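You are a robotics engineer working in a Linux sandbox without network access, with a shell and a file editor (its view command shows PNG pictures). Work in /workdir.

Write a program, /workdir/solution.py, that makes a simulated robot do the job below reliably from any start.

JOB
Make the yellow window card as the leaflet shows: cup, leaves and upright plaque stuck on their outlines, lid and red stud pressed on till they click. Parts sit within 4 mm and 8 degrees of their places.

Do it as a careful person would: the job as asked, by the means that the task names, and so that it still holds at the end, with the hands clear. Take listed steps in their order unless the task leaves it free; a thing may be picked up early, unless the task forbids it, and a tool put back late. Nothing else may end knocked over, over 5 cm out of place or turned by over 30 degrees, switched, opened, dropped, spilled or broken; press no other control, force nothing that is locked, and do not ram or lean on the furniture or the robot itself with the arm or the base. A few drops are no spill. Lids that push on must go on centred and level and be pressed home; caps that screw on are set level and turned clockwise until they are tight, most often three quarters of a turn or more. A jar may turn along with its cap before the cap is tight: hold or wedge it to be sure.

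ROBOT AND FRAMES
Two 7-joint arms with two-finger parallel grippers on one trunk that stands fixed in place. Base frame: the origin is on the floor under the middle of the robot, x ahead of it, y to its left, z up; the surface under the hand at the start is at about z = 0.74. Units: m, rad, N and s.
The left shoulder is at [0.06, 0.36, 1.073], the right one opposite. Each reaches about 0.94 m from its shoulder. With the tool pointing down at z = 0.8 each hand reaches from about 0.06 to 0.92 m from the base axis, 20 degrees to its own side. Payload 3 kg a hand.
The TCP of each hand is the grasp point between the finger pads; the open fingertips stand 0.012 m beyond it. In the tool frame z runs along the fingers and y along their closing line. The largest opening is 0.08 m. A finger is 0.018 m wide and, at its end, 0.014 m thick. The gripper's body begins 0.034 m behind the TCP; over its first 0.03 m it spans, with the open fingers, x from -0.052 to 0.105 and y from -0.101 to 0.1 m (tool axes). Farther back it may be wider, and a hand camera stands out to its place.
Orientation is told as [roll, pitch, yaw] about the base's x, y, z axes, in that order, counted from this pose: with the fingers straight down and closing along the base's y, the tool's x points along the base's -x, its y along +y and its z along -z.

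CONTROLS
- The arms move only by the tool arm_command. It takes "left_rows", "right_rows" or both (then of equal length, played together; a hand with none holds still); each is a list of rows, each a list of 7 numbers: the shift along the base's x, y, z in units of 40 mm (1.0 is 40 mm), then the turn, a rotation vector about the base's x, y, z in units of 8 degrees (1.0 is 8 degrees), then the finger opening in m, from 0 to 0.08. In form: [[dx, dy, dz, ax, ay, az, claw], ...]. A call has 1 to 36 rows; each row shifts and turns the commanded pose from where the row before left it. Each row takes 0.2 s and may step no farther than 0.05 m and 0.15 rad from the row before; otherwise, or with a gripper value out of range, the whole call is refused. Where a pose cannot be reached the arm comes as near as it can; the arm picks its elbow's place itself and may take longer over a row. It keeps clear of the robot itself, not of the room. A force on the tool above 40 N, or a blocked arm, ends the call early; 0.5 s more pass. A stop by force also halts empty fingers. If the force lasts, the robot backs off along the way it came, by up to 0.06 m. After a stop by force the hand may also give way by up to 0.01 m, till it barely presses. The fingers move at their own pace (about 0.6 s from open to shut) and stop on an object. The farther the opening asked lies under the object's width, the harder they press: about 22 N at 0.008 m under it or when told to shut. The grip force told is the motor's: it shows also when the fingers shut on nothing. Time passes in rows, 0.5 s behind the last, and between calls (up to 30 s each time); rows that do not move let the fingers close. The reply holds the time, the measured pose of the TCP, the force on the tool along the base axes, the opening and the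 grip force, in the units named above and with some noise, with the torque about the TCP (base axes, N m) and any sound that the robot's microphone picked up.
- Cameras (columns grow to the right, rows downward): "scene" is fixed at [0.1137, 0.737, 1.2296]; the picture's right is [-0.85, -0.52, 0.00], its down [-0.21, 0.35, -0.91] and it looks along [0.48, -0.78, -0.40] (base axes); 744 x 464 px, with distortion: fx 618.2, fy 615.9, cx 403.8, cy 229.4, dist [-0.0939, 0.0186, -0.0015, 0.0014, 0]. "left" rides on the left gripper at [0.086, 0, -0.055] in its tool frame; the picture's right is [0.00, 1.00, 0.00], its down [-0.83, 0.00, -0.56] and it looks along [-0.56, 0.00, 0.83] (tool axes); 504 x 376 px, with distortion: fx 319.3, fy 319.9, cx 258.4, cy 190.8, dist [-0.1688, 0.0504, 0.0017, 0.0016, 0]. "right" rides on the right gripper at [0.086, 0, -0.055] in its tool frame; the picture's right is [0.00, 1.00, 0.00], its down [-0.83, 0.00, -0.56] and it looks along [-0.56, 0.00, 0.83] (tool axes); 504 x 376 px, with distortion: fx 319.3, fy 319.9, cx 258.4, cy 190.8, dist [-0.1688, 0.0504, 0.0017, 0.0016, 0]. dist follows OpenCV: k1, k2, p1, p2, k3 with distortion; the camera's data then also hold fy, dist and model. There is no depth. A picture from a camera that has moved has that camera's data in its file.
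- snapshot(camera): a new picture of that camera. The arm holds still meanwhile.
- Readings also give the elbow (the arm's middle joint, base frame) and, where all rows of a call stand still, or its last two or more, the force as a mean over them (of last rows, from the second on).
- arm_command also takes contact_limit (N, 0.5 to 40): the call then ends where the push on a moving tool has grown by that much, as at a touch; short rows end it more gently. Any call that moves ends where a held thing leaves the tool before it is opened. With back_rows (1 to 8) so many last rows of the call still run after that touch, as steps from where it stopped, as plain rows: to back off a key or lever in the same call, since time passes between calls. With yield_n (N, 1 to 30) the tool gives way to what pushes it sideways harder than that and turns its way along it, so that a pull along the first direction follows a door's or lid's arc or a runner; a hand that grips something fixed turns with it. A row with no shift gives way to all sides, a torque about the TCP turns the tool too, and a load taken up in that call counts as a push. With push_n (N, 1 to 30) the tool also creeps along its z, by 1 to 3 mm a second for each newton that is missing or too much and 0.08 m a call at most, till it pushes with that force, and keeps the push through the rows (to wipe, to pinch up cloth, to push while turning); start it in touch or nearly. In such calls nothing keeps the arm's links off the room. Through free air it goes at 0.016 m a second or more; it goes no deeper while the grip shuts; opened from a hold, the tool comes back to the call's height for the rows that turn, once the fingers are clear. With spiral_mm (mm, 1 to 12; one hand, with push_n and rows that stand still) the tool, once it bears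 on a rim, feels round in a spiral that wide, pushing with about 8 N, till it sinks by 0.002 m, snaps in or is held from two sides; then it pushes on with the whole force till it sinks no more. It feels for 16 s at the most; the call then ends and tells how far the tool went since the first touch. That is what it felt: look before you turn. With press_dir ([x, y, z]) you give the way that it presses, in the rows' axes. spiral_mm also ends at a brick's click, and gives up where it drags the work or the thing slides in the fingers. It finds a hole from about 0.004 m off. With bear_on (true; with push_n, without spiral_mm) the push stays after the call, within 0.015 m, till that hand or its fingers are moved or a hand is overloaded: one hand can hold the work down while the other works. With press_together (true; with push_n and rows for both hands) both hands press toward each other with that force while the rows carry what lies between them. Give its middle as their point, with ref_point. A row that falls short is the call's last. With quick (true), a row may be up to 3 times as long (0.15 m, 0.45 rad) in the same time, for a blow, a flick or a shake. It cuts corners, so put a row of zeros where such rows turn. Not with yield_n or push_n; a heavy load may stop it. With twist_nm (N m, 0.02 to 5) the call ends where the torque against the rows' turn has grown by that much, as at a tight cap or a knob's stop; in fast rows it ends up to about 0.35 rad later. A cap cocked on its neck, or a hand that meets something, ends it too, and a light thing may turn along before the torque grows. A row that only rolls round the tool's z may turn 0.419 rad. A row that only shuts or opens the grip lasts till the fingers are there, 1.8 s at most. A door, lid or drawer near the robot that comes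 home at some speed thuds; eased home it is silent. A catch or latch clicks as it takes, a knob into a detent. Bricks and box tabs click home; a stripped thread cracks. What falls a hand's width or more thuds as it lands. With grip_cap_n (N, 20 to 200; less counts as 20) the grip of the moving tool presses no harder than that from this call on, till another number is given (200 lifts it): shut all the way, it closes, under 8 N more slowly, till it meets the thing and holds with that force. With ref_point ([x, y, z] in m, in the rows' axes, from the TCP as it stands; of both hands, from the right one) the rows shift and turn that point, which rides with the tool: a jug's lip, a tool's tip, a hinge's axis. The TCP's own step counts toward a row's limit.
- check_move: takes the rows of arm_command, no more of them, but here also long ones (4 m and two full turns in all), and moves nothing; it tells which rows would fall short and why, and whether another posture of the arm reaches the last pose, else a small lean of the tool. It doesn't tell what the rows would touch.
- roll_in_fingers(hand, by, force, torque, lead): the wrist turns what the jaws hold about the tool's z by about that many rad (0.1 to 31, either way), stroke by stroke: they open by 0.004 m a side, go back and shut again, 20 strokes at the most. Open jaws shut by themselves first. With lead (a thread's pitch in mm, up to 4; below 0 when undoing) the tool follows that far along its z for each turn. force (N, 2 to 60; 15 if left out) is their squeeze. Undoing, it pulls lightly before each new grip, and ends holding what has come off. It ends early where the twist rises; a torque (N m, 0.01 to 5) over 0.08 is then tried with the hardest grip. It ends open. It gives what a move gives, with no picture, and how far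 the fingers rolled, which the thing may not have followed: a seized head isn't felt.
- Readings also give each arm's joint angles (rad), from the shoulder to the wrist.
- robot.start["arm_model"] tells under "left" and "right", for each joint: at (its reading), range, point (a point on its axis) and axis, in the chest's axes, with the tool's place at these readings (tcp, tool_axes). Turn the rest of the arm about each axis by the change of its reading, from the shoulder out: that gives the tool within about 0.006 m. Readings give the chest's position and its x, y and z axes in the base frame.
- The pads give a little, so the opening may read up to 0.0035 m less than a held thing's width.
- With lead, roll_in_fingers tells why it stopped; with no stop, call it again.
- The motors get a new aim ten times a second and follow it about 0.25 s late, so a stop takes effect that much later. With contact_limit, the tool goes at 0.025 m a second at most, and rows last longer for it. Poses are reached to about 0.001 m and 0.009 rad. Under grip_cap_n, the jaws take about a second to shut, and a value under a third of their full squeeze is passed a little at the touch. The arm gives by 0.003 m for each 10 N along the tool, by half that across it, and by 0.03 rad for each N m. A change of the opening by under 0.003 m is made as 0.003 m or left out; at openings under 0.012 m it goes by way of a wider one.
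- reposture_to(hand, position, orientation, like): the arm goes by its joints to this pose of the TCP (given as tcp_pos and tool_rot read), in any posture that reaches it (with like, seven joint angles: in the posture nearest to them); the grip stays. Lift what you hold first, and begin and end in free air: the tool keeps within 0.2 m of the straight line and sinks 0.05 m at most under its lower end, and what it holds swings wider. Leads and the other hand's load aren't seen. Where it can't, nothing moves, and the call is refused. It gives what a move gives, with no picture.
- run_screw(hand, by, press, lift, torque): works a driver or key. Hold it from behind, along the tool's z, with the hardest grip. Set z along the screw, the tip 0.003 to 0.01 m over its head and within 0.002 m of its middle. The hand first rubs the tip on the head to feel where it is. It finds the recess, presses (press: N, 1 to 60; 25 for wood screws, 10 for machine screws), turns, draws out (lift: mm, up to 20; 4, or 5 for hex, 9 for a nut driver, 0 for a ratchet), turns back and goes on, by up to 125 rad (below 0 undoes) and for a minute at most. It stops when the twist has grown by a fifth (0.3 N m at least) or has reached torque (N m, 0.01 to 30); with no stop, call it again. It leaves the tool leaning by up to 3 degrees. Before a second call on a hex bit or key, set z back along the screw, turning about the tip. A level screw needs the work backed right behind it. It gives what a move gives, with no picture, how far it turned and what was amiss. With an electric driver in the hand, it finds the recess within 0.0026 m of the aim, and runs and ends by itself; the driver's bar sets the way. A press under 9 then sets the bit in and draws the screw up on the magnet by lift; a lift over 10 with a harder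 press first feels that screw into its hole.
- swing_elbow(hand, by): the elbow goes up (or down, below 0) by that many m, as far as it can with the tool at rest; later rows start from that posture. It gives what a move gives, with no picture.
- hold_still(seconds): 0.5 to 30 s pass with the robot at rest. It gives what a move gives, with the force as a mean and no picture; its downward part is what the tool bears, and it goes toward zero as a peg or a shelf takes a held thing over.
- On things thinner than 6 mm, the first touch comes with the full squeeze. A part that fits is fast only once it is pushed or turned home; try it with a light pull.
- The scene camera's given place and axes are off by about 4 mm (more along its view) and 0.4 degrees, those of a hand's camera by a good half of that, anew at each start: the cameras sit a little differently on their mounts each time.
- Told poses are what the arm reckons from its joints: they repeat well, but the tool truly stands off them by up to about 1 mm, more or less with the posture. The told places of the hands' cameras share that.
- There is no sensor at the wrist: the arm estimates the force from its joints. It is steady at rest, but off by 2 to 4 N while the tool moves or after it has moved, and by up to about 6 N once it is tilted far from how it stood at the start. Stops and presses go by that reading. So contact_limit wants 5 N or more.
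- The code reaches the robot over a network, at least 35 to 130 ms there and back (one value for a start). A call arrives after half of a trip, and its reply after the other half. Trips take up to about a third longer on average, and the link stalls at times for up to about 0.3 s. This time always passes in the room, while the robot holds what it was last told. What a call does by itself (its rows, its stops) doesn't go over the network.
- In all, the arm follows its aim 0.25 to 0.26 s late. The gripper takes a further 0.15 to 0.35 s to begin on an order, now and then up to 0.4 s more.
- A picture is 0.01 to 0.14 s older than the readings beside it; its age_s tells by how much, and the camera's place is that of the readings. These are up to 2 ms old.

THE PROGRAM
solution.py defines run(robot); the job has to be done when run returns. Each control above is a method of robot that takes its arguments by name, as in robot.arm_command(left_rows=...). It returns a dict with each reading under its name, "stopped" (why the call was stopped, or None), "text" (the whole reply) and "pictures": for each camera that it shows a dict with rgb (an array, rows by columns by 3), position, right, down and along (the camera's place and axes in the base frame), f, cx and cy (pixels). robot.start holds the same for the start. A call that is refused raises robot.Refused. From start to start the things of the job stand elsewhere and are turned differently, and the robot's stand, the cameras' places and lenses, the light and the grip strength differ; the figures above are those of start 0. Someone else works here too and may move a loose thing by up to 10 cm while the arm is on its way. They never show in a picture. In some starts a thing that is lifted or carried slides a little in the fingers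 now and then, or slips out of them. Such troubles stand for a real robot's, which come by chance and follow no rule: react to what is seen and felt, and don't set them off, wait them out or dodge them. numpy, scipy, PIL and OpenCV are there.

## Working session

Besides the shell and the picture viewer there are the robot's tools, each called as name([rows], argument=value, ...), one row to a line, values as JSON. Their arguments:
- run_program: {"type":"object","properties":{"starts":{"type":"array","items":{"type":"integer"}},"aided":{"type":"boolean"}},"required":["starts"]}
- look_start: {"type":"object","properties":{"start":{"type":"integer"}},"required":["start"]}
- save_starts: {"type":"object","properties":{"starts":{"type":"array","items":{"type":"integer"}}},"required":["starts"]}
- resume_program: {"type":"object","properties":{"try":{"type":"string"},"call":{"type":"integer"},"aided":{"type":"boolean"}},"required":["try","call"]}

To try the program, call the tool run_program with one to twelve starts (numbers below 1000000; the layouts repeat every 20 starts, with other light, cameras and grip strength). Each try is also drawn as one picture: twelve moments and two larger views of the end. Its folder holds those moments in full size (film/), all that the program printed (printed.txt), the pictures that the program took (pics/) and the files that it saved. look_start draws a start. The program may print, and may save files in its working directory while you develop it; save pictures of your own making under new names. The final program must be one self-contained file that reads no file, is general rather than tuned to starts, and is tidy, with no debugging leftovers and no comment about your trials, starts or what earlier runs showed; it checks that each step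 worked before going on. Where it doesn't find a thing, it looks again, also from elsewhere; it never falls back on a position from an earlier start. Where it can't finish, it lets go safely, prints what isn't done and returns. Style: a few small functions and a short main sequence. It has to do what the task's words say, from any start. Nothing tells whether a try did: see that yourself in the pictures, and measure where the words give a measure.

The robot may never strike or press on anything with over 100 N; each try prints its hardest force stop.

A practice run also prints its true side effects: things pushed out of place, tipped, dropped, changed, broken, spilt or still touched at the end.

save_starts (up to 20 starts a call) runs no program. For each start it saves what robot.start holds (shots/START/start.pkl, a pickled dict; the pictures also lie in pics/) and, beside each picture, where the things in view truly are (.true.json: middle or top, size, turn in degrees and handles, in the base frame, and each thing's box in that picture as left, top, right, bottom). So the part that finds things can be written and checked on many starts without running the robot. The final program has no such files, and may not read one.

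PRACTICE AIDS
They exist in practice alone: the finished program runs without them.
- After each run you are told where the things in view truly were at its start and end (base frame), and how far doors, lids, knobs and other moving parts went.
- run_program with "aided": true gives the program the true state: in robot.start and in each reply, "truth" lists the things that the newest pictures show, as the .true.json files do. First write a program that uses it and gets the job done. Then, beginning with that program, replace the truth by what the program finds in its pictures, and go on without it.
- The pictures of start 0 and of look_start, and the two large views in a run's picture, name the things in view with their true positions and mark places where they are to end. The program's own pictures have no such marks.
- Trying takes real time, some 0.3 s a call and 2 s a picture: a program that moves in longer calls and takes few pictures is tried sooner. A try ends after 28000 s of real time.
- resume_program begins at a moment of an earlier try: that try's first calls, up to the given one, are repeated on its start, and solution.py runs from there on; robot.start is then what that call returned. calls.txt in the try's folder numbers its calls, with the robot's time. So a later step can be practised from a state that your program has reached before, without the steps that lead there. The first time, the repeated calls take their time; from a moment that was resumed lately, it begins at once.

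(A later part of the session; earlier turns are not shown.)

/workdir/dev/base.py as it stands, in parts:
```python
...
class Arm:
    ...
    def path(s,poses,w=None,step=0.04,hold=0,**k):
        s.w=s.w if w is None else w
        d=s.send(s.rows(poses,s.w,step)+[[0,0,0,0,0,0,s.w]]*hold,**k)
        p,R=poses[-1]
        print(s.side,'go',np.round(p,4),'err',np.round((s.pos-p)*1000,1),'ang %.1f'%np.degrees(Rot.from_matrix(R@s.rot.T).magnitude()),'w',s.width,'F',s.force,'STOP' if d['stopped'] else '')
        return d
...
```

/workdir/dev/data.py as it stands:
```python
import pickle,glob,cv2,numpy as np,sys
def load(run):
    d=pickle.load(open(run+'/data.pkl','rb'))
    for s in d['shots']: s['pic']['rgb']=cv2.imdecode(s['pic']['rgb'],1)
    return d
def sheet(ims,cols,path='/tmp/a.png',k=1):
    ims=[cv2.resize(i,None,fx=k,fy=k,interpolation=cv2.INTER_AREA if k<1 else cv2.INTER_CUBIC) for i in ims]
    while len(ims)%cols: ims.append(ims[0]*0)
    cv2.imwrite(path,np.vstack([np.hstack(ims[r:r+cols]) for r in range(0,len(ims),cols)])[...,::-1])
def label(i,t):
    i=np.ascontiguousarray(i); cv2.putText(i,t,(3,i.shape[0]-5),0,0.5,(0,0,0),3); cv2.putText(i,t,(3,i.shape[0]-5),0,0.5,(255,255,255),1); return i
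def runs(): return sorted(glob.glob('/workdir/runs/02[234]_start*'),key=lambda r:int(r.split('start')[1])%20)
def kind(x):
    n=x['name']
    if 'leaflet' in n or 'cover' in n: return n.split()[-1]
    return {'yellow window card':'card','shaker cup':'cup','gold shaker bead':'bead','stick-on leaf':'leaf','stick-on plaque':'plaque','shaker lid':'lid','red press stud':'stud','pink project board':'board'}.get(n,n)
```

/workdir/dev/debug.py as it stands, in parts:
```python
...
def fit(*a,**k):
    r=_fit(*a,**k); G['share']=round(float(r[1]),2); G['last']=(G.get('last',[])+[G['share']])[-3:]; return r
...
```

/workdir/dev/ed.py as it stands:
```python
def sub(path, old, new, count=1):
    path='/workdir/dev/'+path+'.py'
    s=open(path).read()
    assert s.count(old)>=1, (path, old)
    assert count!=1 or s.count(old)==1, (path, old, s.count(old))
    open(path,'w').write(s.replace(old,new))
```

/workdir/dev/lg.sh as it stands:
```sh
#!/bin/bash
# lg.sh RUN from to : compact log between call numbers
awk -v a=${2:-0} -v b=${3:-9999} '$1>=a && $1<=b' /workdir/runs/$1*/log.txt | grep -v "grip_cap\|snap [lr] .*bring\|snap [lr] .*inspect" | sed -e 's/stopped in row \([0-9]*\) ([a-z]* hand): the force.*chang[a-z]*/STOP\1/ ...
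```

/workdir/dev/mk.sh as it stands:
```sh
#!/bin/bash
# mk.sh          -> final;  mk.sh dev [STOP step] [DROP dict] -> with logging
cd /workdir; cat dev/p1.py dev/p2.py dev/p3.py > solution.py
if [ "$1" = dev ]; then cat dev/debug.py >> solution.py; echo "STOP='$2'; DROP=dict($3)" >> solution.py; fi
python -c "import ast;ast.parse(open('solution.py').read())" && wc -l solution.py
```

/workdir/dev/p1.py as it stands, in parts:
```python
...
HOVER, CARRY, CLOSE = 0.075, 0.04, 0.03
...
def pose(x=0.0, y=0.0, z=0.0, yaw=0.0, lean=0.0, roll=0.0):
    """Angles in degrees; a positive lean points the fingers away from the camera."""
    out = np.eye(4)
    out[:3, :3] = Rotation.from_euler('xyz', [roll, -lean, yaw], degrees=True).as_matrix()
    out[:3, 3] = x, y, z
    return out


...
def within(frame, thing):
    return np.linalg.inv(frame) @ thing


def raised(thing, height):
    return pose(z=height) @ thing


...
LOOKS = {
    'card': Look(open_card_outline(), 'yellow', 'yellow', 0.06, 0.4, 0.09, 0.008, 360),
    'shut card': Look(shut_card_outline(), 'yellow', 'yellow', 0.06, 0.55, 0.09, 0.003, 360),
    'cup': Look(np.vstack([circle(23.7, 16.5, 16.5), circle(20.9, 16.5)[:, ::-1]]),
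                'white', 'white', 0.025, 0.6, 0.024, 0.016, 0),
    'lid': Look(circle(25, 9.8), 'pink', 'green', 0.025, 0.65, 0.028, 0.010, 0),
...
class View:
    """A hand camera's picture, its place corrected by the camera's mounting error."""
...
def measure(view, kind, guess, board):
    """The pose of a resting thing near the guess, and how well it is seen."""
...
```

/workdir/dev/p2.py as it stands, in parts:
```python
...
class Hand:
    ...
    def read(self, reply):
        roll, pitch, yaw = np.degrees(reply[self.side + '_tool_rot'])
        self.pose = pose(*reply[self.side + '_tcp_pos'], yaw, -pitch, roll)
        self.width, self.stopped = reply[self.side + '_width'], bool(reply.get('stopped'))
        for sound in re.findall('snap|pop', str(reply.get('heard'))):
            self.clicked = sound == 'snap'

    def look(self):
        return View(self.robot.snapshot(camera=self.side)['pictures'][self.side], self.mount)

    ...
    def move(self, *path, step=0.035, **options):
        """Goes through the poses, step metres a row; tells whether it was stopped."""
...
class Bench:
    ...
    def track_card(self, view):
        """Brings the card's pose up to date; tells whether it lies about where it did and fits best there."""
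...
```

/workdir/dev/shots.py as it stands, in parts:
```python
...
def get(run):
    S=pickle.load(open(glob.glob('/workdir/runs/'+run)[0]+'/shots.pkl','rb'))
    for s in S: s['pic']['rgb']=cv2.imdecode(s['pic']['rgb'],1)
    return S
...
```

View /tmp/a.png

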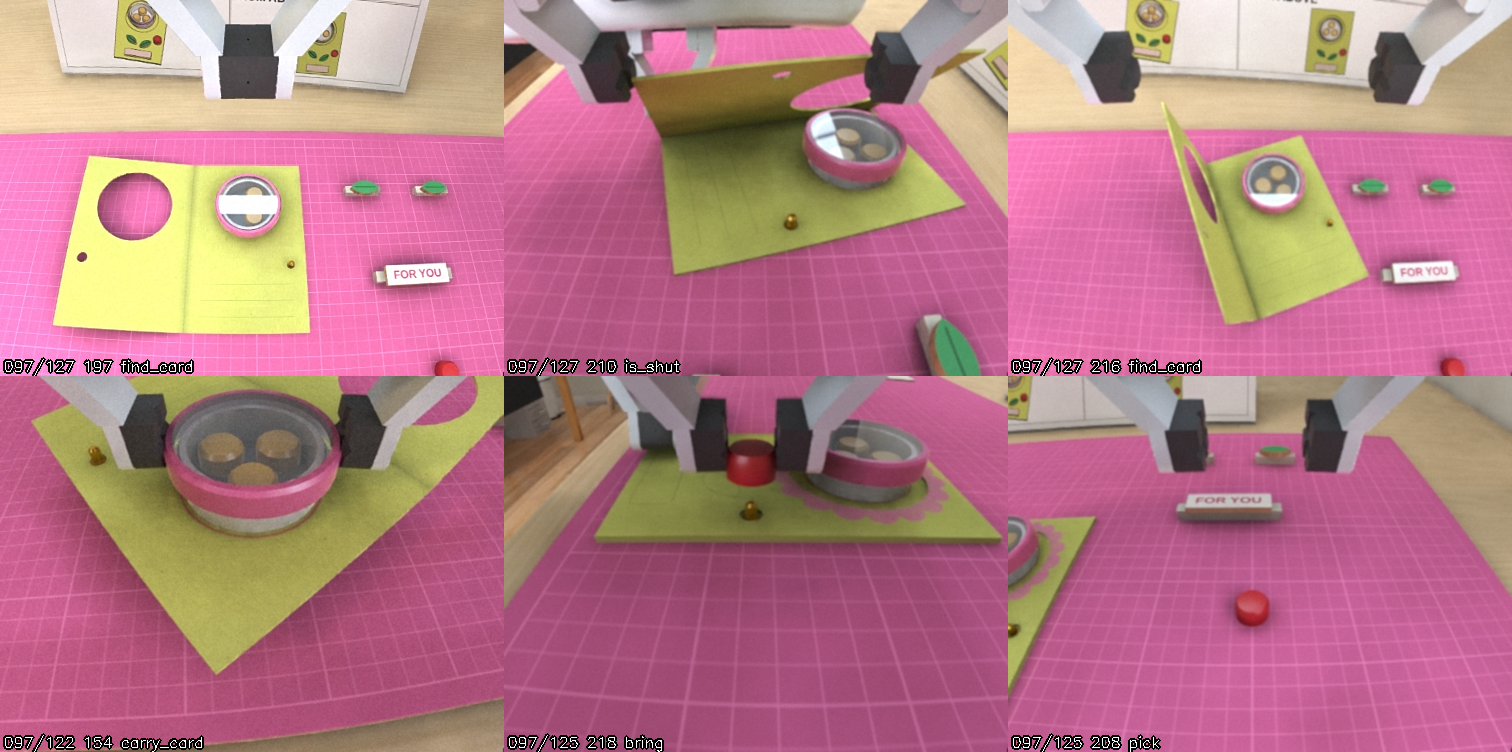

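```bash
cd /workdir; cat > solution.py <<'E'
import numpy as np
def run(robot):
    def show(d): print([(s[0],d[s+'_tcp_pos'],d[s+'_tool_rot'],d[s+'_wrist_force'],d[s+'_wrist_torque'],d[s+'_elbow']) for s in('left','right')],d['stopped'])
    show(robot.start); print(robot.start['left_joint angles'],robot.start['right_joint angles'])
    for c in 'scene','left','right': robot.snapshot(camera=c)
    show(robot.hold_still(seconds=1))
    for r in ([0,-.125,.375],[0,-1,.75],[0,-1,.75]):
        show(robot.arm_command(right_rows=[[*r,0,0,0,.08],[0,0,0,0,0,0,.08]]))
    robot.snapshot(camera='scene')
E
python -c "
import pickle,glob
s=pickle.load(open(glob.glob('shots/*/start.pkl')[0],'rb'))
print([j['range'] for j in s['arm_model']['right']['joints']] if 'joints' in s['arm_model']['right'] else s['arm_model']['right'])" | cut -c1-600
```

```text
{'at': [0.11938, 0.20926, 0.08308, 2.008, -0.02164, 0.92572, 0.21101], 'range': [[-2.86234, 2.86234], [-1.72788, 1.72788], [-2.86234, 2.86234], [0.10472, 3.03687], [-2.86234, 2.86234], [-0.57596, 3.12414], [-3.64774, 2.07694]], 'point': [[0.06, -0.36, 0.0], [0.06, -0.36, 0.0], [0.1252, -0.3522, 0.3091], [0.2042, -0.3358, 0.292], [0.5528, -0.262, 0.1268], [0.5528, -0.262, 0.1268], [0.6388, -0.2434, 0.0198]], 'axis': [[0.0, 0.0, 1.0], [-0.119, 0.9929, 0.0], [0.2063, 0.0247, 0.9782], [-0.1992, 0.9798, 0.0172], [0.7806, 0.1693, -0.6017], [-0.212, 0.9773, 0.0], [-0.0005, -0.0002, -1.0]], 'slides': 
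```

resume_program(try="097_start127", call=206, aided=true)

```text
start 127: the program ran to its end; ended at 313 s after 8 calls; force stops 0; side effects: wcard cover is still touched; picture: runs/098_start127/film.png
truly, at the start (base frame, m): yellow window card middle [0.546, 0.185, 0.755], turned -171.0 degrees; shaker cup middle [0.495, 0.318, 0.758], turned 45.0 degrees; gold shaker bead middle [0.419, 0.092, 0.754], turned -84.0 degrees; gold shaker bead middle [0.539, 0.442, 0.754], turned 131.0 degrees; gold shaker bead middle [0.671, 0.315, 0.754], turned 45.0 degrees; stick-on leaf middle [0.63, -0.135, 0.761], turned -90.0 degrees; stick-on leaf middle [0.63, -0.205, 0.761], turned -90.0 degrees; stick-on plaque middle [0.55, -0.17, 0.761], turned -90.0 degrees; shaker lid middle [0.64, 0.411, 0.755], turned 122.0 degrees; red press stud middle [0.713, -0.256, 0.745], turned -75.0 degrees; yellow window card cover middle [0.642, 0.209, 0.762], turned to 11.0 degrees (shut 180.0, open 0.0); pink project board middle [0.54, 0.065, 0.749], turned -90.0 degrees; window card leaflet middle [0.875, -0.013, 0.873], turned -94.0 degrees
truly, at the end (base frame, m): yellow window card middle [0.584, -0.032, 0.754], turned -88.0 degrees; shaker cup middle [0.613, -0.032, 0.759], turned 127.0 degrees; gold shaker bead middle [0.624, -0.038, 0.759], turned 12.0 degrees; gold shaker bead middle [0.615, -0.021, 0.759], turned -148.0 degrees; stick-on plaque middle [0.55, -0.17, 0.761], turned -90.0 degrees; shaker lid middle [0.613, -0.032, 0.765], turned -156.0 degrees; red press stud middle [0.472, -0.186, 0.755], turned -70.0 degrees; yellow window card cover middle [0.574, -0.017, 0.787], turned to 134.9 degrees (shut 180.0, open 0.0); pink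 project board middle [0.54, 0.065, 0.749], turned -90.0 degrees; window card leaflet middle [0.875, -0.013, 0.873], turned -94.0 degrees
truly, parts that move: yellow window card cover turns from 180 (shut) to 0 (open) degrees: 11 at the start, 10.9 to 142.1 on the way, 134.9 at the end
[('l', [0.5193, 0.0046, 0.7853], [0.012, -0.478, -1.578], [-0.9, -0.9, 3.1], [0.13, 0.13, 0.04], [0.3199, 0.331, 1.269]), ('r', [0.4773, -0.0644, 0.7655], [0.017, -0.296, 1.588], [0.4, 0.1, 14.4], [-0.44, -0.7, 0.0], [0.2859, -0.3028, 1.3011])] None
[-0.086, 0.716, 0.67, 2.238, 0.136, 0.096, -1.3] [0.084, 0.562, 0.473, 2.391, 0.223, 0.126, -1.332]
[('l', [0.5188, 0.0046, 0.7848], [0.01, -0.478, -1.576], [-1.3, -1.4, 2.7], [0.16, 0.11, 0.05], [0.3199, 0.331, 1.269]), ('r', [0.4773, -0.0645, 0.7655], [0.017, -0.296, 1.587], [0.4, 0.0, 14.7], [-0.45, -0.69, -0.03], [0.2859, -0.3028, 1.3011])] None
[('l', [0.5192, 0.0047, 0.7846], [0.01, -0.478, -1.576], [-1.4, -1.3, 2.6], [0.17, 0.11, 0.05], [0.3199, 0.331, 1.269]), ('r', [0.4749, -0.07, 0.7726], [0.047, -0.295, 1.576], [0.9, -0.4, 0.0], [-0.1, 0.1, -0.02], [0.2811, -0.3101, 1.308])] None
[('l', [0.5197, 0.0043, 0.7848], [0.011, -0.478, -1.578], [-0.9, 0.6, 2.9], [0.02, 0.18, -0.14], [0.3199, 0.331, 1.269]), ('r', [0.475, -0.1092, 0.803], [0.049, -0.295, 1.574], [0.2, -0.4, -0.1], [-0.1, -0.28, 0.04], [0.2549, -0.336, 1.334])] None
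[('l', [0.5197, 0.0045, 0.7847], [0.011, -0.478, -1.578], [-0.9, -0.6, 2.8], [0.15, 0.2, -0.03], [0.3199, 0.331, 1.269]), ('r', [0.4754, -0.1497, 0.833], [0.049, -0.295, 1.574], [0.4, 1.2, 0.4], [-0.41, -0.1, 0.01], [0.2209, -0.3521, 1.357])] None
```

```bash
cd /workdir; ls runs/098_start127/pics; python - <<'E'
import cv2,glob,numpy as np
f=sorted(glob.glob('/workdir/runs/098_start127/pics/*.png')); print(f)
im=[cv2.imread(x) for x in f[-4:-1]]
H=max(i.shape[0] for i in im); im=[cv2.resize(i,(int(i.shape[1]*H/i.shape[0]),H)) for i in im]
cv2.imwrite('/tmp/a.png',np.hstack(im))
E
```

```text
244_scene.json
244_scene.png
245_left.json
245_left.png
246_right.json
246_right.png
251_scene.json
251_scene.png
['/workdir/runs/098_start127/pics/244_scene.png', '/workdir/runs/098_start127/pics/245_left.png', '/workdir/runs/098_start127/pics/246_right.png', '/workdir/runs/098_start127/pics/251_scene.png']
```

View /tmp/a.png

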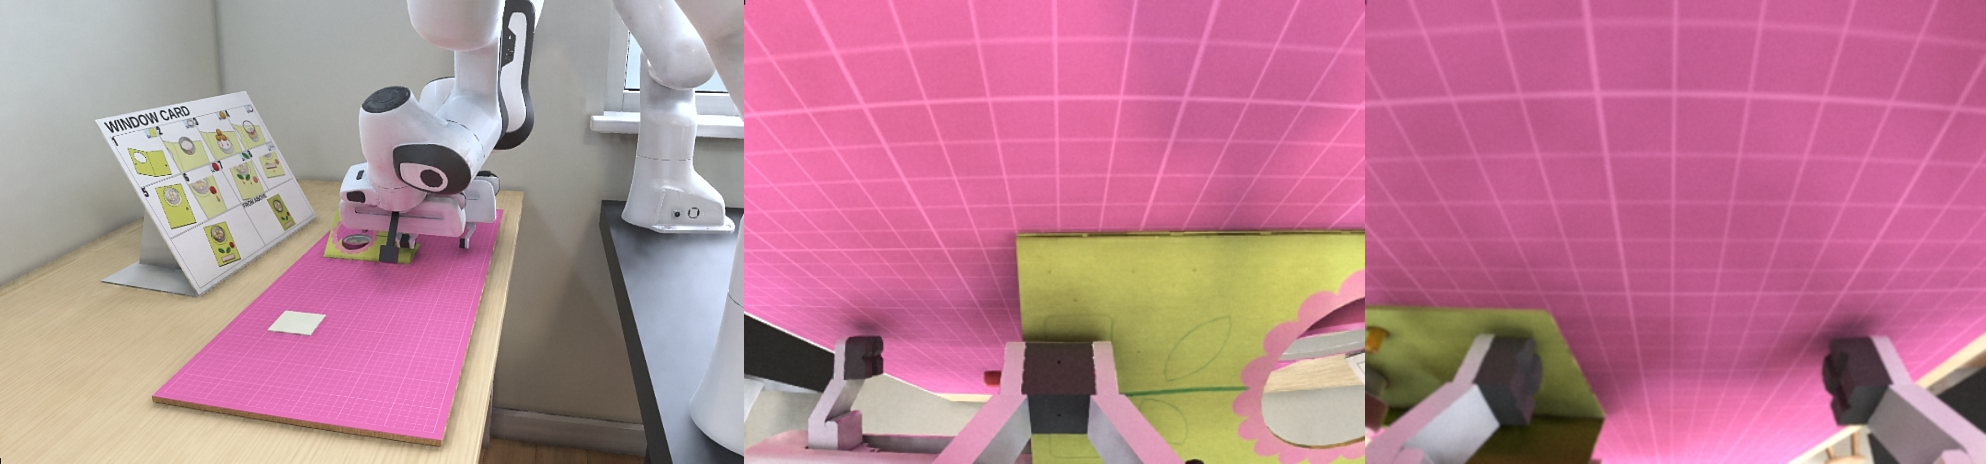

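```bash
cd /workdir; cat > solution.py <<'E'
import numpy as np
def run(robot):
    def show(d): print([(s[0],d[s+'_tcp_pos'],d[s+'_tool_rot'],d[s+'_wrist_force'],d[s+'_wrist_torque'],d[s+'_elbow'],d[s+'_joint angles']) for s in('left','right')],d['stopped'])
    show(robot.start)
    if robot.start['right_width']>.05:
        show(robot.arm_command(right_rows=[[0,-.125,.375,0,0,0,.08]]+[[0,-1/3,.25,0,0,0,.08]]*6+[[0,0,0,0,0,0,.08]]))
    else:
        for i in range(4): show(robot.arm_command(right_rows=[[0,0,-.04,0,0,0,0]]*2,contact_limit=6))
E
```

```text
(no output)
```

resume_program(try="097_start127", call=206)

```text
start 127: the program ran to its end; ended at 309 s after 1 calls; force stops 1, the hardest at 40 N; side effects: wcard is still touched; wcard cover is still touched; picture: runs/099_start127/film.png
truly, at the start (base frame, m): yellow window card middle [0.546, 0.185, 0.755], turned -171.0 degrees; shaker cup middle [0.495, 0.318, 0.758], turned 45.0 degrees; gold shaker bead middle [0.419, 0.092, 0.754], turned -84.0 degrees; gold shaker bead middle [0.539, 0.442, 0.754], turned 131.0 degrees; gold shaker bead middle [0.671, 0.315, 0.754], turned 45.0 degrees; stick-on leaf middle [0.63, -0.135, 0.761], turned -90.0 degrees; stick-on leaf middle [0.63, -0.205, 0.761], turned -90.0 degrees; stick-on plaque middle [0.55, -0.17, 0.761], turned -90.0 degrees; shaker lid middle [0.64, 0.411, 0.755], turned 122.0 degrees; red press stud middle [0.713, -0.256, 0.745], turned -75.0 degrees; yellow window card cover middle [0.642, 0.209, 0.762], turned to 11.0 degrees (shut 180.0, open 0.0); pink project board middle [0.54, 0.065, 0.749], turned -90.0 degrees; window card leaflet middle [0.875, -0.013, 0.873], turned -94.0 degrees
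truly, at the end (base frame, m): yellow window card middle [0.585, -0.027, 0.754], turned -90.0 degrees; shaker cup middle [0.614, -0.028, 0.759], turned 125.0 degrees; gold shaker bead middle [0.625, -0.034, 0.759], turned 10.0 degrees; shaker lid middle [0.614, -0.028, 0.765], turned -158.0 degrees; red press stud middle [0.472, -0.186, 0.755], turned -70.0 degrees; yellow window card cover middle [0.576, -0.016, 0.783], turned to 141.3 degrees (shut 180.0, open 0.0); pink project board middle [0.54, 0.065, 0.749], turned -90.0 degrees; window card leaflet middle [0.875, -0.013, 0.873], turned -94.0 degrees
truly, parts that move: yellow window card cover turns from 180 (shut) to 0 (open) degrees: 11 at the start, 11 to 141.8 on the way, 141.3 at the end
[('l', [0.5193, 0.0046, 0.7853], [0.012, -0.478, -1.578], [-0.9, -0.9, 3.1], [0.13, 0.13, 0.04], [0.3199, 0.331, 1.269], [-0.086, 0.716, 0.67, 2.238, 0.136, 0.096, -1.3]), ('r', [0.4773, -0.0644, 0.7655], [0.017, -0.296, 1.588], [0.4, 0.1, 14.4], [-0.44, -0.7, 0.0], [0.2859, -0.3028, 1.3011], [0.084, 0.562, 0.473, 2.391, 0.223, 0.126, -1.332])] None
[('l', [0.5193, 0.0048, 0.7847], [0.01, -0.478, -1.576], [-0.3, -0.4, 3.2], [0.13, 0.15, -0.05], [0.3199, 0.331, 1.269], [-0.086, 0.716, 0.67, 2.239, 0.136, 0.094, -1.3]), ('r', [0.4768, -0.0646, 0.766], [0.014, -0.295, 1.588], [0.6, -0.3, 0.5], [-0.25, 0.04, -0.17], [0.2849, -0.3032, 1.302], [0.086, 0.557, 0.473, 2.396, 0.223, 0.12, -1.33])] stopped in row 2 (right hand): the force on the tool passed its limit at 40 N (the readings are from after the stop); the commanded pose is now the measured one
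```

resume_program(try="097_start125", call=219)

```text
start 125: the program ran to its end; ended at 331 s after 4 calls; force stops 0; side effects: wcard cover is still touched; wcard stud is still touched; picture: runs/100_start125/film.png
truly, at the start (base frame, m): yellow window card middle [0.713, 0.065, 0.754], turned -107.0 degrees; shaker cup middle [0.559, 0.142, 0.758], turned 95.0 degrees; gold shaker bead middle [0.676, 0.322, 0.754], turned -46.0 degrees; gold shaker bead middle [0.604, 0.231, 0.754], turned -7.0 degrees; gold shaker bead middle [0.727, 0.431, 0.754], turned 29.0 degrees; stick-on leaf middle [0.78, -0.135, 0.761], turned -90.0 degrees; stick-on leaf middle [0.78, -0.205, 0.761], turned -90.0 degrees; stick-on plaque middle [0.7, -0.17, 0.761], turned -90.0 degrees; shaker lid middle [0.755, 0.281, 0.757], turned -90.0 degrees; red press stud middle [0.785, -0.287, 0.755], turned 100.0 degrees; yellow window card cover middle [0.734, 0.163, 0.76], turned to 11.0 degrees (shut 180.0, open 0.0); pink project board middle [0.69, 0.065, 0.749], turned -90.0 degrees
truly, at the end (base frame, m): yellow window card middle [0.622, -0.028, 0.754], turned -89.0 degrees; shaker cup middle [0.652, -0.027, 0.759], turned 116.0 degrees; gold shaker bead middle [0.641, -0.034, 0.759], turned -25.0 degrees; gold shaker bead middle [0.65, -0.016, 0.759], turned 14.0 degrees; gold shaker bead middle [0.662, -0.032, 0.759], turned 50.0 degrees; stick-on leaf middle [0.78, -0.135, 0.761], turned -90.0 degrees; stick-on leaf middle [0.78, -0.205, 0.761], turned -90.0 degrees; stick-on plaque middle [0.7, -0.17, 0.761], turned -90.0 degrees; shaker lid middle [0.652, -0.027, 0.765], turned -69.0 degrees; red press stud middle [0.602, -0.068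, 0.762], turned -167.0 degrees; yellow window card cover middle [0.613, -0.028, 0.752], turned to 180.1 degrees (shut 180.0, open 0.0); pink project board middle [0.69, 0.065, 0.749], turned -90.0 degrees; window card leaflet middle [0.998, 0.019, 0.873], turned -91.0 degrees
truly, parts that move: yellow window card cover turns from 180 (shut) to 0 (open) degrees: 11 at the start, 10.9 to 180.1 on the way, 180.1 at the end
[('l', [0.5555, -0.0054, 0.7675], [0.003, -0.347, -1.559], [0.6, -1.0, 2.9], [-0.14, 0.05, -0.03], [0.3228, 0.2931, 1.255], [0.108, 0.747, 0.476, 2.061, -0.028, 0.23, -1.087]), ('r', [0.6029, -0.0672, 0.7822], [-0.002, -0.251, 1.601], [0.3, -0.3, 0.8], [0.03, 0.12, 0.18], [0.3229, -0.3271, 1.264], [-0.017, 0.714, 0.469, 2.011, -0.157, 0.398, -1.122])] None
[('l', [0.5555, -0.0053, 0.7675], [0.003, -0.347, -1.559], [0.6, -0.9, 3.2], [-0.15, 0.05, -0.03], [0.3228, 0.2931, 1.255], [0.108, 0.747, 0.476, 2.061, -0.028, 0.23, -1.087]), ('r', [0.6029, -0.0672, 0.7789], [-0.002, -0.251, 1.601], [-0.3, -0.9, 1.3], [0.03, 0.03, 0.22], [0.3249, -0.3271, 1.262], [-0.016, 0.721, 0.466, 2.009, -0.161, 0.394, -1.122])] None
[('l', [0.5555, -0.0053, 0.7675], [0.003, -0.347, -1.559], [0.6, -0.7, 3.2], [-0.15, 0.07, -0.03], [0.3228, 0.2931, 1.255], [0.108, 0.747, 0.476, 2.061, -0.028, 0.23, -1.087]), ('r', [0.6023, -0.0673, 0.7752], [-0.002, -0.251, 1.601], [0.3, -0.1, 0.4], [0.02, -0.14, 0.15], [0.3259, -0.3259, 1.26], [-0.012, 0.73, 0.461, 2.005, -0.162, 0.387, -1.121])] None
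[('l', [0.5555, -0.0053, 0.7674], [0.003, -0.347, -1.559], [0.5, -0.8, 3.6], [-0.13, 0.05, -0.04], [0.3228, 0.2931, 1.255], [0.108, 0.747, 0.476, 2.061, -0.028, 0.23, -1.087]), ('r', [0.6025, -0.0675, 0.7727], [-0.002, -0.251, 1.602], [0.7, -0.7, 3.0], [0.05, 0.04, 0.2], [0.3269, -0.3259, 1.258], [-0.01, 0.735, 0.459, 2.004, -0.164, 0.384, -1.121])] None
[('l', [0.5555, -0.0052, 0.7676], [0.002, -0.347, -1.559], [0.7, -0.9, 1.0], [-0.15, 0.06, -0.03], [0.323, 0.2938, 1.2551], [0.108, 0.745, 0.476, 2.063, -0.028, 0.23, -1.087]), ('r', [0.6025, -0.0674, 0.7728], [-0.002, -0.251, 1.601], [1.0, -1.0, 2.5], [0.13, 0.21, 0.2], [0.3269, -0.3259, 1.258], [-0.01, 0.735, 0.459, 2.004, -0.164, 0.384, -1.121])] stopped in row 2 (right hand): the force on the tool changed by as much as was asked; the commanded pose now lies on the row's line, as far along as the tool got
```

```bash
cd /workdir; cat > solution.py <<'E'
import numpy as np
def run(robot):
    for r in [[0,-.125/5,.375/5]]*5+[[0,-1/12,1/16]]*4:
        d=robot.arm_command(right_rows=[[*r,0,0,0,.08],[0,0,0,0,0,0,.08]])
        t=robot.snapshot(camera='right')['truth']
        print(d['right_tcp_pos'],d['right_tool_rot'][0],d['right_wrist_force'],d['left_wrist_force'],bool(d['stopped']),[(x['centre'],x.get('yaw'),x.get('angle')) for x in t if 'yellow' in x['name']])
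    print([x for x in t if 'cover' in x['name']])
E
```

```text
(no output)
```

resume_program(try="097_start127", call=206, aided=true)

```text
start 127: the program ran to its end; ended at 317 s after 18 calls; force stops 0; side effects: wcard cover is still touched; picture: runs/101_start127/film.png
truly, at the start (base frame, m): yellow window card middle [0.546, 0.185, 0.755], turned -171.0 degrees; shaker cup middle [0.495, 0.318, 0.758], turned 45.0 degrees; gold shaker bead middle [0.419, 0.092, 0.754], turned -84.0 degrees; gold shaker bead middle [0.539, 0.442, 0.754], turned 131.0 degrees; gold shaker bead middle [0.671, 0.315, 0.754], turned 45.0 degrees; stick-on leaf middle [0.63, -0.135, 0.761], turned -90.0 degrees; stick-on leaf middle [0.63, -0.205, 0.761], turned -90.0 degrees; stick-on plaque middle [0.55, -0.17, 0.761], turned -90.0 degrees; shaker lid middle [0.64, 0.411, 0.755], turned 122.0 degrees; red press stud middle [0.713, -0.256, 0.745], turned -75.0 degrees; yellow window card cover middle [0.642, 0.209, 0.762], turned to 11.0 degrees (shut 180.0, open 0.0); pink project board middle [0.54, 0.065, 0.749], turned -90.0 degrees; window card leaflet middle [0.875, -0.013, 0.873], turned -94.0 degrees
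truly, at the end (base frame, m): yellow window card middle [0.584, -0.03, 0.754], turned -90.0 degrees; shaker cup middle [0.613, -0.032, 0.759], turned 125.0 degrees; gold shaker bead middle [0.623, -0.038, 0.759], turned 9.0 degrees; gold shaker bead middle [0.615, -0.02, 0.759], turned -150.0 degrees; shaker lid middle [0.613, -0.032, 0.765], turned -158.0 degrees; red press stud middle [0.472, -0.186, 0.755], turned -70.0 degrees; yellow window card cover middle [0.575, -0.018, 0.785], turned to 139.3 degrees (shut 180.0, open 0.0); pink project board middle [0.54, 0.065, 0.749], turned -90.0 degrees; window card leaflet middle [0.875, -0.013, 0.873], turned -94.0 degrees
truly, parts that move: yellow window card cover turns from 180 (shut) to 0 (open) degrees: 11 at the start, 11 to 142.1 on the way, 139.3 at the end
[0.4771, -0.065, 0.766] 0.026 [2.6, 2.0, 9.1] [-1.5, -1.5, 2.8] False [([0.585, -0.027, 0.754], -90.0, None), ([0.576, -0.016, 0.783], None, None)]
[0.476, -0.0661, 0.7667] 0.037 [1.5, 1.2, 3.9] [-1.8, -1.3, 2.4] False [([0.584, -0.028, 0.754], -90.0, None), ([0.575, -0.017, 0.783], None, None)]
[0.4752, -0.0677, 0.7673] 0.045 [0.8, 1.5, 0.2] [-1.6, -1.3, 2.8] False [([0.584, -0.03, 0.754], -90.0, None), ([0.575, -0.018, 0.784], None, None)]
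[0.4752, -0.0692, 0.7699] 0.049 [0.1, -0.1, -0.6] [-1.4, -1.4, 2.7] False [([0.584, -0.03, 0.754], -90.0, None), ([0.575, -0.018, 0.784], None, None)]
[0.4755, -0.0701, 0.7728] 0.049 [0.6, 0.4, -0.7] [-1.3, -1.3, 2.7] False [([0.584, -0.03, 0.754], -90.0, None), ([0.575, -0.018, 0.784], None, None)]
[0.475, -0.0732, 0.7756] 0.049 [0.4, 0.6, 0.9] [-1.4, -1.2, 2.6] False [([0.584, -0.03, 0.754], -90.0, None), ([0.575, -0.018, 0.784], None, None)]
[0.4757, -0.0769, 0.7784] 0.049 [0.2, 0.9, -1.5] [-1.4, -1.3, 2.8] False [([0.584, -0.03, 0.754], -90.0, None), ([0.575, -0.018, 0.785], None, None)]
[0.4754, -0.0795, 0.781] 0.049 [0.2, 0.3, -1.4] [-1.3, -1.3, 2.7] False [([0.584, -0.03, 0.754], -90.0, None), ([0.575, -0.018, 0.785], None, None)]
[0.4751, -0.0826, 0.7835] 0.049 [-0.4, 0.9, -0.8] [-1.5, -1.1, 2.7] False [([0.584, -0.03, 0.754], -90.0, None), ([0.575, -0.018, 0.785], None, None)]
[{'name': 'yellow window card cover', 'centre': [0.575, -0.018, 0.785], 'handles': [[0.584, -0.05, 0.812]], 'moves': 'turns', 'axis': [1.0, 0.0, 0.0], 'pivot': [0.584, 0.02, 0.751], 'now': 139.3, 'shut_open': [180.0, 0.0]}]
```

```bash
cd /workdir; cat > /tmp/e.py <<'E'
import sys; sys.path.insert(0,'dev')
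from ed import sub
sub('p3','''    right.move(card @ pose(0.005, 0, 0.015) @ within(card, right.pose),
               card @ pose(0.085, 0, 0.075) @ within(card, right.pose), step=0.02)
''','''    right.move(raised(right.pose, 0.008), step=0.002)  # only takes the load off
    way_out = [card @ pose(x, 0, z) @ within(card, right.pose) for x, z in ((0.005, 0.007), (0.085, 0.067))]
    if right.move(*way_out, step=0.02):
        right.move(*way_out, step=0.005)
''')
sub('p3','''            if not bench.track_card(hand.look()):
                if tipper:''','''            if not bench.card_stays(hand):
                if tipper:''')
sub('p2','''        if glued and not self.track_card(hand.look()):
''','''        if glued and not self.card_stays(hand):
''')
sub('p2','''    def find_card(self, hand):
''','''    def card_stays(self, hand):
        """Whether the card still lies on the board now that the hand has lifted something off it."""
        view = hand.look()
        lying, lifted = (measure(view, self.card_kind, raised(self.card, by), self.board)[1] for by in (0, LIFT))
        return lying > lifted and self.track_card(view)

    def find_card(self, hand):
''')
sub('p1','HOVER, CARRY, CLOSE = 0.075, 0.04, 0.03','HOVER, CARRY, LIFT, CLOSE = 0.075, 0.04, 0.035, 0.03')
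sub('p2','self.move(*tilted, raised(self.pose, 0.035), step=0.015)','self.move(*tilted, raised(self.pose, LIFT), step=0.015)')
sub('p3','goal = raised(target @ grip, 0.035)','goal = raised(target @ grip, LIFT)')
E
python /tmp/e.py; cat dev/trk.py | head -30; cat dev/shots.py
```

```text
import sys,glob,time,pickle; sys.path.insert(0,'/workdir/dev')
from shots import get
from multiprocessing import Pool
exec(open('/workdir/dev/p1.py').read())
cv2.setNumThreads(1)
def job(run):
    out=[]; rng=np.random.default_rng(0)
    for s in get(run):
        if s['who'][-1] not in ('bring','inspect','carry_card','is_shut') or s['card'] is None: continue
        t=[x for x in s['truth'] if x['name']=='yellow window card']
        if not t: continue
        T=pose(*t[0]['centre'][:2],BOARD+.0005,t[0]['yaw']); k=s['card_kind']
        v=View(s['pic'],s['mount'])
        c,sh=measure(v,k,T,s['board'])
        ok=lambda p: gap(p,T)<.005 and abs(angles(within(T,p))[0])<4
        t0=time.time()
        cand=[measure(v,k,g@pose(yaw=y),s['board']) for y in ((0,180) if k=='shut card' else (0,)) for g in guesses(v,LOOKS[k],s['board'])]
        dt=time.time()-t0
        gt=max([f[1] for f in cand if ok(f[0])],default=0); gf=max([f[1] for f in cand if not ok(f[0])],default=0)
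        fl=[]
        for i in range(3):
            d=rng.uniform(.012,.06); P=T@pose(yaw=90*rng.integers(4)+rng.normal()*5)@pose(d); P=pose(*P[:3,3],t[0]['yaw']+rng.normal()*2)
            f,fs=measure(v,k,P,s['board']); fl.append(fs if gap(f,P)<.01 and not ok(f) else 0)
        out.append((run,s['n'],s['who'][-1],k,s['kind'],ok(c),sh,gt,gf,dt,*fl))
    return out
if __name__=='__main__':
    runs=[r.split('/')[-1] for p in sys.argv[1:] for r in sorted(glob.glob(f'/workdir/runs/{p}*'))]
    R=sum(Pool().map(job,runs),[]); pickle.dump(R,open('/tmp/trk.pkl','wb'))
    for k in 'card','shut card':
        A=np.array([r[5:] for r in R if r[3]==k],float); ok,sh,gt,gf,dt=A[:,:5].T; fl=A[:,5:]
import sys,glob,pickle,cv2,numpy as np; sys.path.insert(0,'/workdir/dev')
from data import sheet,label
def get(run):
    S=pickle.load(open(glob.glob('/workdir/runs/'+run)[0]+'/shots.pkl','rb'))
    for s in S: s['pic']['rgb']=cv2.imdecode(s['pic']['rgb'],1)
    return S
if __name__=='__main__':
    S=get(sys.argv[1]); ns=[int(a) for a in sys.argv[4:]]
    sheet([label(np.ascontiguousarray(s['pic']['rgb'][::-1,::-1]),f"{s['n']} {s['who'][-1]}") for s in S if s['n'] in ns or not ns],int(sys.argv[2]),k=float(sys.argv[3]))
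```

```bash
cd /workdir; cat > dev/stay.py <<'E'
import sys,glob; sys.path.insert(0,'/workdir/dev')
from shots import get
from multiprocessing import Pool
exec(open('/workdir/dev/p1.py').read()); cv2.setNumThreads(1)
def job(run):
    out=[]
    for s in get(run):
        t=[x for x in s['truth'] if x['name']=='yellow window card']
        if not t or not s['kind'] or s['who'][-1] not in('carry_card','grasp','bring','card_stays'): continue
        if s['who'][-1]=='bring' and s['n']%3: continue
        v=View(s['pic'],s['mount']); a,b=(measure(v,s['card_kind'],raised(s['card'],h),s['board'])[1] for h in(0,LIFT))
        out.append((run,s['n'],s['who'][-1],s['kind'],t[0]['centre'][2]>.77,round(a,2),round(b,2)))
    return out
if __name__=='__main__':
    R=sum(Pool().map(job,[r.split('/')[-1] for p in sys.argv[1:] for r in sorted(glob.glob(f'/workdir/runs/{p}*'))]),[])
    print('lifted',[r[5:] for r in R if r[4]])
    L=[r for r in R if not r[4]]; print(len(L),'lying; worst',sorted(L,key=lambda r:r[5]-r[6])[:6])
E
python dev/stay.py 097 096 087 | sed 's/np.float64//g'
```

```text
lifted [((0.26), (0.31)), ((0.02), (0.26)), ((0.45), (0.58)), ((0.46), (0.58)), ((0.46), (0.59)), ((0.46), (0.6)), ((0.46), (0.58)), ((0.47), (0.59)), ((0.04), (0.3)), ((0.2), (0.3)), ((0.22), (0.28)), ((0.21), (0.34)), ((0.23), (0.3)), ((0.26), (0.43)), ((0.23), (0.38)), ((0.39), (0.39)), ((0.03), (0.28)), ((0.45), (0.6)), ((0.46), (0.59)), ((0.45), (0.46)), ((0.2), (0.28)), ((0.2), (0.29)), ((0.23), (0.42))]
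116 lying; worst [('087_start285', 33, 'bring', 'cup', False, (0.25), (0.12)), ('087_start285', 123, 'bring', 'lid', False, (0.31), (0.12)), ('097_start130', 129, 'bring', 'lid', False, (0.31), (0.11)), ('097_start126', 27, 'bring', 'cup', False, (0.26), (0.0)), ('087_start285', 81, 'bring', 'bead', False, (0.41), (0.14)), ('097_start121', 282, 'bring', 'leaf', False, (0.44), (0.16))]
```

```bash
cd /workdir; for par in "(2,2,1,1,.5,.5),0.004" "(1,1,1,.5,.3,.3),0.003"; do sed "s/measure(v,s\['card_kind'\],raised(s\['card'\],h),s\['board'\])/fit([v],LOOKS[s['card_kind']],raised(s['card'],h),$par)/" dev/stay.py > /tmp/stay.py; python /tmp/stay.py 097 096 087 | sed 's/np.float64//g; s/[()]//g'; done
```

```text
lifted [0.0, 0.31, 0.01, 0.25, 0.26, 0.58, 0.26, 0.58, 0.26, 0.59, 0.26, 0.6, 0.26, 0.58, 0.26, 0.59, 0.0, 0.32, 0.0, 0.3, 0.01, 0.28, 0.21, 0.34, 0.0, 0.3, 0.01, 0.43, 0.0, 0.38, 0.0, 0.39, 0.0, 0.28, 0.26, 0.61, 0.02, 0.59, 0.17, 0.46, 0.0, 0.28, 0.0, 0.29, 0.0, 0.42]
116 lying; worst ['087_start285', 33, 'bring', 'cup', False, 0.25, 0.0, '097_start126', 27, 'bring', 'cup', False, 0.26, 0.0, '087_start286', 27, 'bring', 'cup', False, 0.28, 0.0, '087_start292', 27, 'bring', 'cup', False, 0.28, 0.0, '087_start289', 192, 'bring', 'lid', False, 0.29, 0.0, '097_start130', 129, 'bring', 'lid', False, 0.31, 0.0]
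lifted [0.0, 0.3, 0.01, 0.24, 0.26, 0.58, 0.26, 0.59, 0.26, 0.6, 0.26, 0.6, 0.26, 0.58, 0.26, 0.59, 0.0, 0.31, 0.0, 0.3, 0.01, 0.28, 0.19, 0.34, 0.0, 0.3, 0.0, 0.43, 0.0, 0.38, 0.0, 0.39, 0.0, 0.28, 0.26, 0.61, 0.02, 0.59, 0.01, 0.46, 0.0, 0.28, 0.0, 0.29, 0.0, 0.42]
116 lying; worst ['097_start126', 27, 'bring', 'cup', False, 0.26, 0.0, '087_start285', 33, 'bring', 'cup', False, 0.26, 0.0, '087_start286', 27, 'bring', 'cup', False, 0.28, 0.0, '087_start289', 192, 'bring', 'lid', False, 0.28, 0.0, '087_start292', 27, 'bring', 'cup', False, 0.28, 0.0, '097_start130', 129, 'bring', 'lid', False, 0.31, 0.0]
```

```bash
cd /workdir; cat > /tmp/e.py <<'E'
import sys; sys.path.insert(0,'dev')
from ed import sub
sub('p2','''        view = hand.look()
        lying, lifted = (measure(view, self.card_kind, raised(self.card, by), self.board)[1] for by in (0, LIFT))
''','''        view, look = hand.look(), LOOKS[self.card_kind]
        lying, lifted = (fit([view], look, raised(self.card, by), (2, 2, 1, 1, 0.5, 0.5))[1] for by in (0, LIFT))
''')
E
python /tmp/e.py; sed "s/measure(v,s\['card_kind'\],raised(s\['card'\],h),s\['board'\])/fit([v],LOOKS[s['card_kind']],raised(s['card'],h),(2,2,1,1,.5,.5))/" dev/stay.py > /tmp/stay.py; python /tmp/stay.py 097 096 087 | sed 's/np.float64//g; s/[()]//g' | cut -c1-400; echo "spy(Bench,'card_stays',lambda r,b,h:f\"{r} {true('card',b.card)}\")" >> dev/debug.py; dev/lg.sh 097_start129 0 999 150 | grep -v "track_card True\|repost\|  snap\|check_hold True\|   [lr] c\|push_n" | sed -n 1,90p; dev/mk.sh dev
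```

```text
lifted [0.0, 0.31, 0.01, 0.25, 0.26, 0.58, 0.26, 0.58, 0.26, 0.59, 0.26, 0.6, 0.26, 0.57, 0.26, 0.59, 0.0, 0.32, 0.0, 0.3, 0.01, 0.28, 0.21, 0.34, 0.0, 0.3, 0.01, 0.43, 0.0, 0.38, 0.0, 0.39, 0.0, 0.28, 0.26, 0.61, 0.02, 0.59, 0.17, 0.46, 0.0, 0.28, 0.0, 0.29, 0.0, 0.42]
116 lying; worst ['087_start285', 33, 'bring', 'cup', False, 0.25, 0.0, '097_start126', 27, 'bring', 'cup', False, 0.26, 0.0, '087_start286', 27, 'bring', 'cup', False, 0.28, 0.0, '087_start292', 27, 'bring', 'cup', False, 0.28, 0.0, '087_start289', 192, 'bring', 'lid', False, 0.29, 0.0, '097_start130', 129, 'bring', 'lid', False, 0.31, 0.0]
0 === step cup
15 survey {'cup': 1, 'lid': 2, 'bead': 3, 'stud': 1, 'leaf': 2, 'plaque': 1} card [658.6 20.4 751.0][98.8 0.5 -0.2]
27 grasp True left cup [687.5 386.9 750.4][0 -0.2 -0.1] grip [ 0. -0.  0.] 
39 inspect cup 1.0 [0 1.7 -0.3][0 -0.1 0.1]Terr[-0.7 -0.3 1.4] yaw73.0
46 inspect cup 1.0 [0 1.6 -0.3][0 -0.1 0.2]Terr[-0.6 0.3 1.4] yaw73.0
46 === step beads
54 grasp True left bead [628.7 391.1 749.9][0 0 0] grip [ 0. -0.  0.] 
55 STOPTEXT stopped in row 12 (left hand): the held thing left the tool; the commanded pose is now the measured one [0.6297, 0.0304, 0.8206] [0.497, 0
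55     l {} z 0.8206 w 0 F [-0.7, -0.2, 1.0] stopped in row 12 (left hand): the held thing left the tool; 
59 check_hold False None [1.0, 1.0, 0.45] [0 0 -16.0][0 0 0] 
61 inspect bead 1.0 
69 grasp True left bead [630.4 92.8 750.0][0 0 0] grip [ 0. -0.  0.] 
82 inspect bead 0.82 [-12.0 0 0][0 0 0]Terr[0.4 -0.6 1.0] yaw100.0
90 grasp True left bead [681.7 163.1 749.9][0 0 0] grip [ 0. -0.  0.] 
103 inspect bead 0.88 [-12.0 0 0][0 0 0]Terr[0.3 -0.8 0.9] yaw100.0 [6.0 -8.0 0][0 0 0]Terr[-0.5 0.2 1.1] yaw-55.0
111 grasp True left bead [555.8 387.9 750.0][0 0 0] grip [ 0. -0.  0.] 
124 inspect bead 0.78 [-12.0 0 0][0 0 0]Terr[1.1 -0.3 1.1] yaw100.0 [4.0 8.0 0][0 0 0]Terr[2.7 0.3 1.2] yaw136.0 [6.0 -8.0 0][0 0 0]Terr[0.2 -0.3 1.3]
124 === step lid
132 grasp True left lid [485.9 168.1 750.3][0 0.1 -0.1] grip [ 0. -0.  0.] 
144 inspect lid 1.0 [-0.3 -0.6 0][0 -0.1 0.1]Terr[-0.2 -0.2 0.5] yaw122.0
151 inspect lid 1.0 [-0.5 1.1 0][0 0 0.1]Terr[0.3 -0.3 0.6] yaw122.0
158 inspect lid 1.0 [-0.6 1.1 0][0 0 0.1]Terr[-0.5 0.5 0.4] yaw122.0
158 === step fold
170 grasp True right stud [478.4 70.8 750.1][0 0 0] grip [ 0. -0.  0.] 
171 STOPTEXT stopped in row 7 (right hand): the held thing left the tool; the commanded pose is now the measured one [0.5068, -0.1042, 0.8055] [0.321,
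171     r {} z 0.8055 w 0 F [-1.1, -0.1, -1.0] stopped in row 7 (right hand): the held thing left the tool; 
182 set_aside [520.0 -190.0 750.0][0 0 0]
198 survey {'cup': 1, 'lid': 1, 'bead': 3, 'stud': 1, 'leaf': 2, 'plaque': 1} card [659.4 18.6 750.8][98.7 0.3 -0.2]
206 grasp True right stud [497.4 -34.2 750.1][0 0 0] grip [ 0. -0.  0.] 
215 set_aside [520.0 -190.0 750.0][0 0 0]
230 inspect lid 1.0 [-0.4 1.4 0.2][0 -0.1 -0.1]Terr[0 -1.4 0.4] yaw121.0
237 inspect lid 1.0 [-0.4 1.4 0.2][0 -0.1 0]Terr[0.3 -1.2 0.2] yaw121.0
252 inspect lid 1.0 [-0.3 1.1 0.2][0 -0.1 0]Terr[0.6 -1.1 0.5] yaw121.0
259 inspect lid 1.0 [-0.3 1.1 0.2][0 -0.1 0]Terr[0.3 -0.8 0.5] yaw121.0
266 track_card False 0.45 [680.1 18.0 750.7][97.8 0.4 0] Terr[-0.9 -1.0 -34.3] yaw98.0
275 inspect lid 1.0 [0.1 0.3 0.2][0 -0.1 0]Terr[1.0 -1.4 0.1] yaw-67.0
282 inspect lid 1.0 [0.1 0.3 0.2][0 -0.1 0]Terr[0.6 -1.0 0.3] yaw-67.0
288 find_card [618.7 -28.9 750.9][-90.5 0 0.2] Terr[-0.4 0.1 0.9] yaw-90.0
301 is_shut True
301 === step stud
309 grasp True right stud [520.5 -191.0 750.1][0 0 0] grip [ 0. 12.  0.] 
322 inspect stud 0.97 [0.2 -0.2 0][0 0 0]Terr[0.7 -2.7 0.9] yaw58.0
323 === step first leaf
334 grasp True right leaf [680.6 -187.5 759.6][90.0 0 0] grip [ 0. -0.  0.] 
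346 inspect leaf 1.0 [-1.1 0.1 0][0.1 0 0]Terr[0.5 -2.1 0.6] yaw-125.0
353 inspect leaf 1.0 [-1.1 0.1 0][0.3 0 0]Terr[0.2 -1.6 0.9] yaw-125.0
353 === step second leaf
361 grasp True right leaf [680.6 -257.3 759.5][90.0 0 0] grip [ 0. -0.  0.] 
362 STOPTEXT stopped in row 19 (right hand): the held thing left the tool; the commanded pose is now the measured one [0.605, 0812, 0.8059] [0.536, 0.
362     r {} z 0.8059 w 0 F [-0.9, -1.6, -0.2] stopped in row 19 (right hand): the held thing left the tool 
366 check_hold False None [0.94, 1.0, 1.0] [0 0 -12.0][0 0 0] 
368 inspect leaf 0 
384 survey {'cup': 1, 'lid': 1, 'bead': 3, 'stud': 1, 'leaf': 1, 'plaque': 1} card [622.3 -33.4 750.8][-90.2 -0.2 0]
394 turn leaf [604.0 -128.7 750.0][72.1 0 0] edge False -> [([0.597, 016, 0.756], -125.0, 0), ([0.558, -0.203, 0.752], 168.0, 180)]
410 survey {'cup': 1, 'lid': 1, 'bead': 3, 'stud': 1, 'leaf': 1, 'plaque': 1} card [622.6 -33.7 751.4][-90.2 -0.2 0.1]
427 hand_over left leaf 0.025 min elbow y -0.3731
439 set_aside [540.0 90.0 750.0][0 0 0]
439 turn leaf [558.1 -204.3 750.0][79.6 0 0] edge False -> [([0.597, 016, 0.756], -125.0, 0), ([0.538, 0.09, 0.752], -90.0, 0)]
447 grasp True left leaf [538.4 92.0 753.9][89.4 0 0] grip [180.  -0.   0.] 
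459 inspect leaf 1.0 [1.3 -0.4 0][-0.8 0 0]Terr[-0.9 0.9 1.4] yaw-56.0
466 inspect leaf 1.0 [1.3 -0.4 0][-0.8 0 0]Terr[-1.0 0.3 1.6] yaw-56.0
466 === step plaque
478 grasp True right plaque [600.1 -221.1 758.4][-0.1 0 0] grip [ 0. -0.  0.] 
490 inspect plaque 1.0 [-1.6 -0.5 -0.2][0 -0.1 0]Terr[-0.7 -1.5 1.3] yaw-90.0
497 inspect plaque 1.0 [-1.6 -0.4 -0.2][0 -0.1 0]Terr[-0.2 -1.0 1.1] yaw-90.0
1359 solution.py
```

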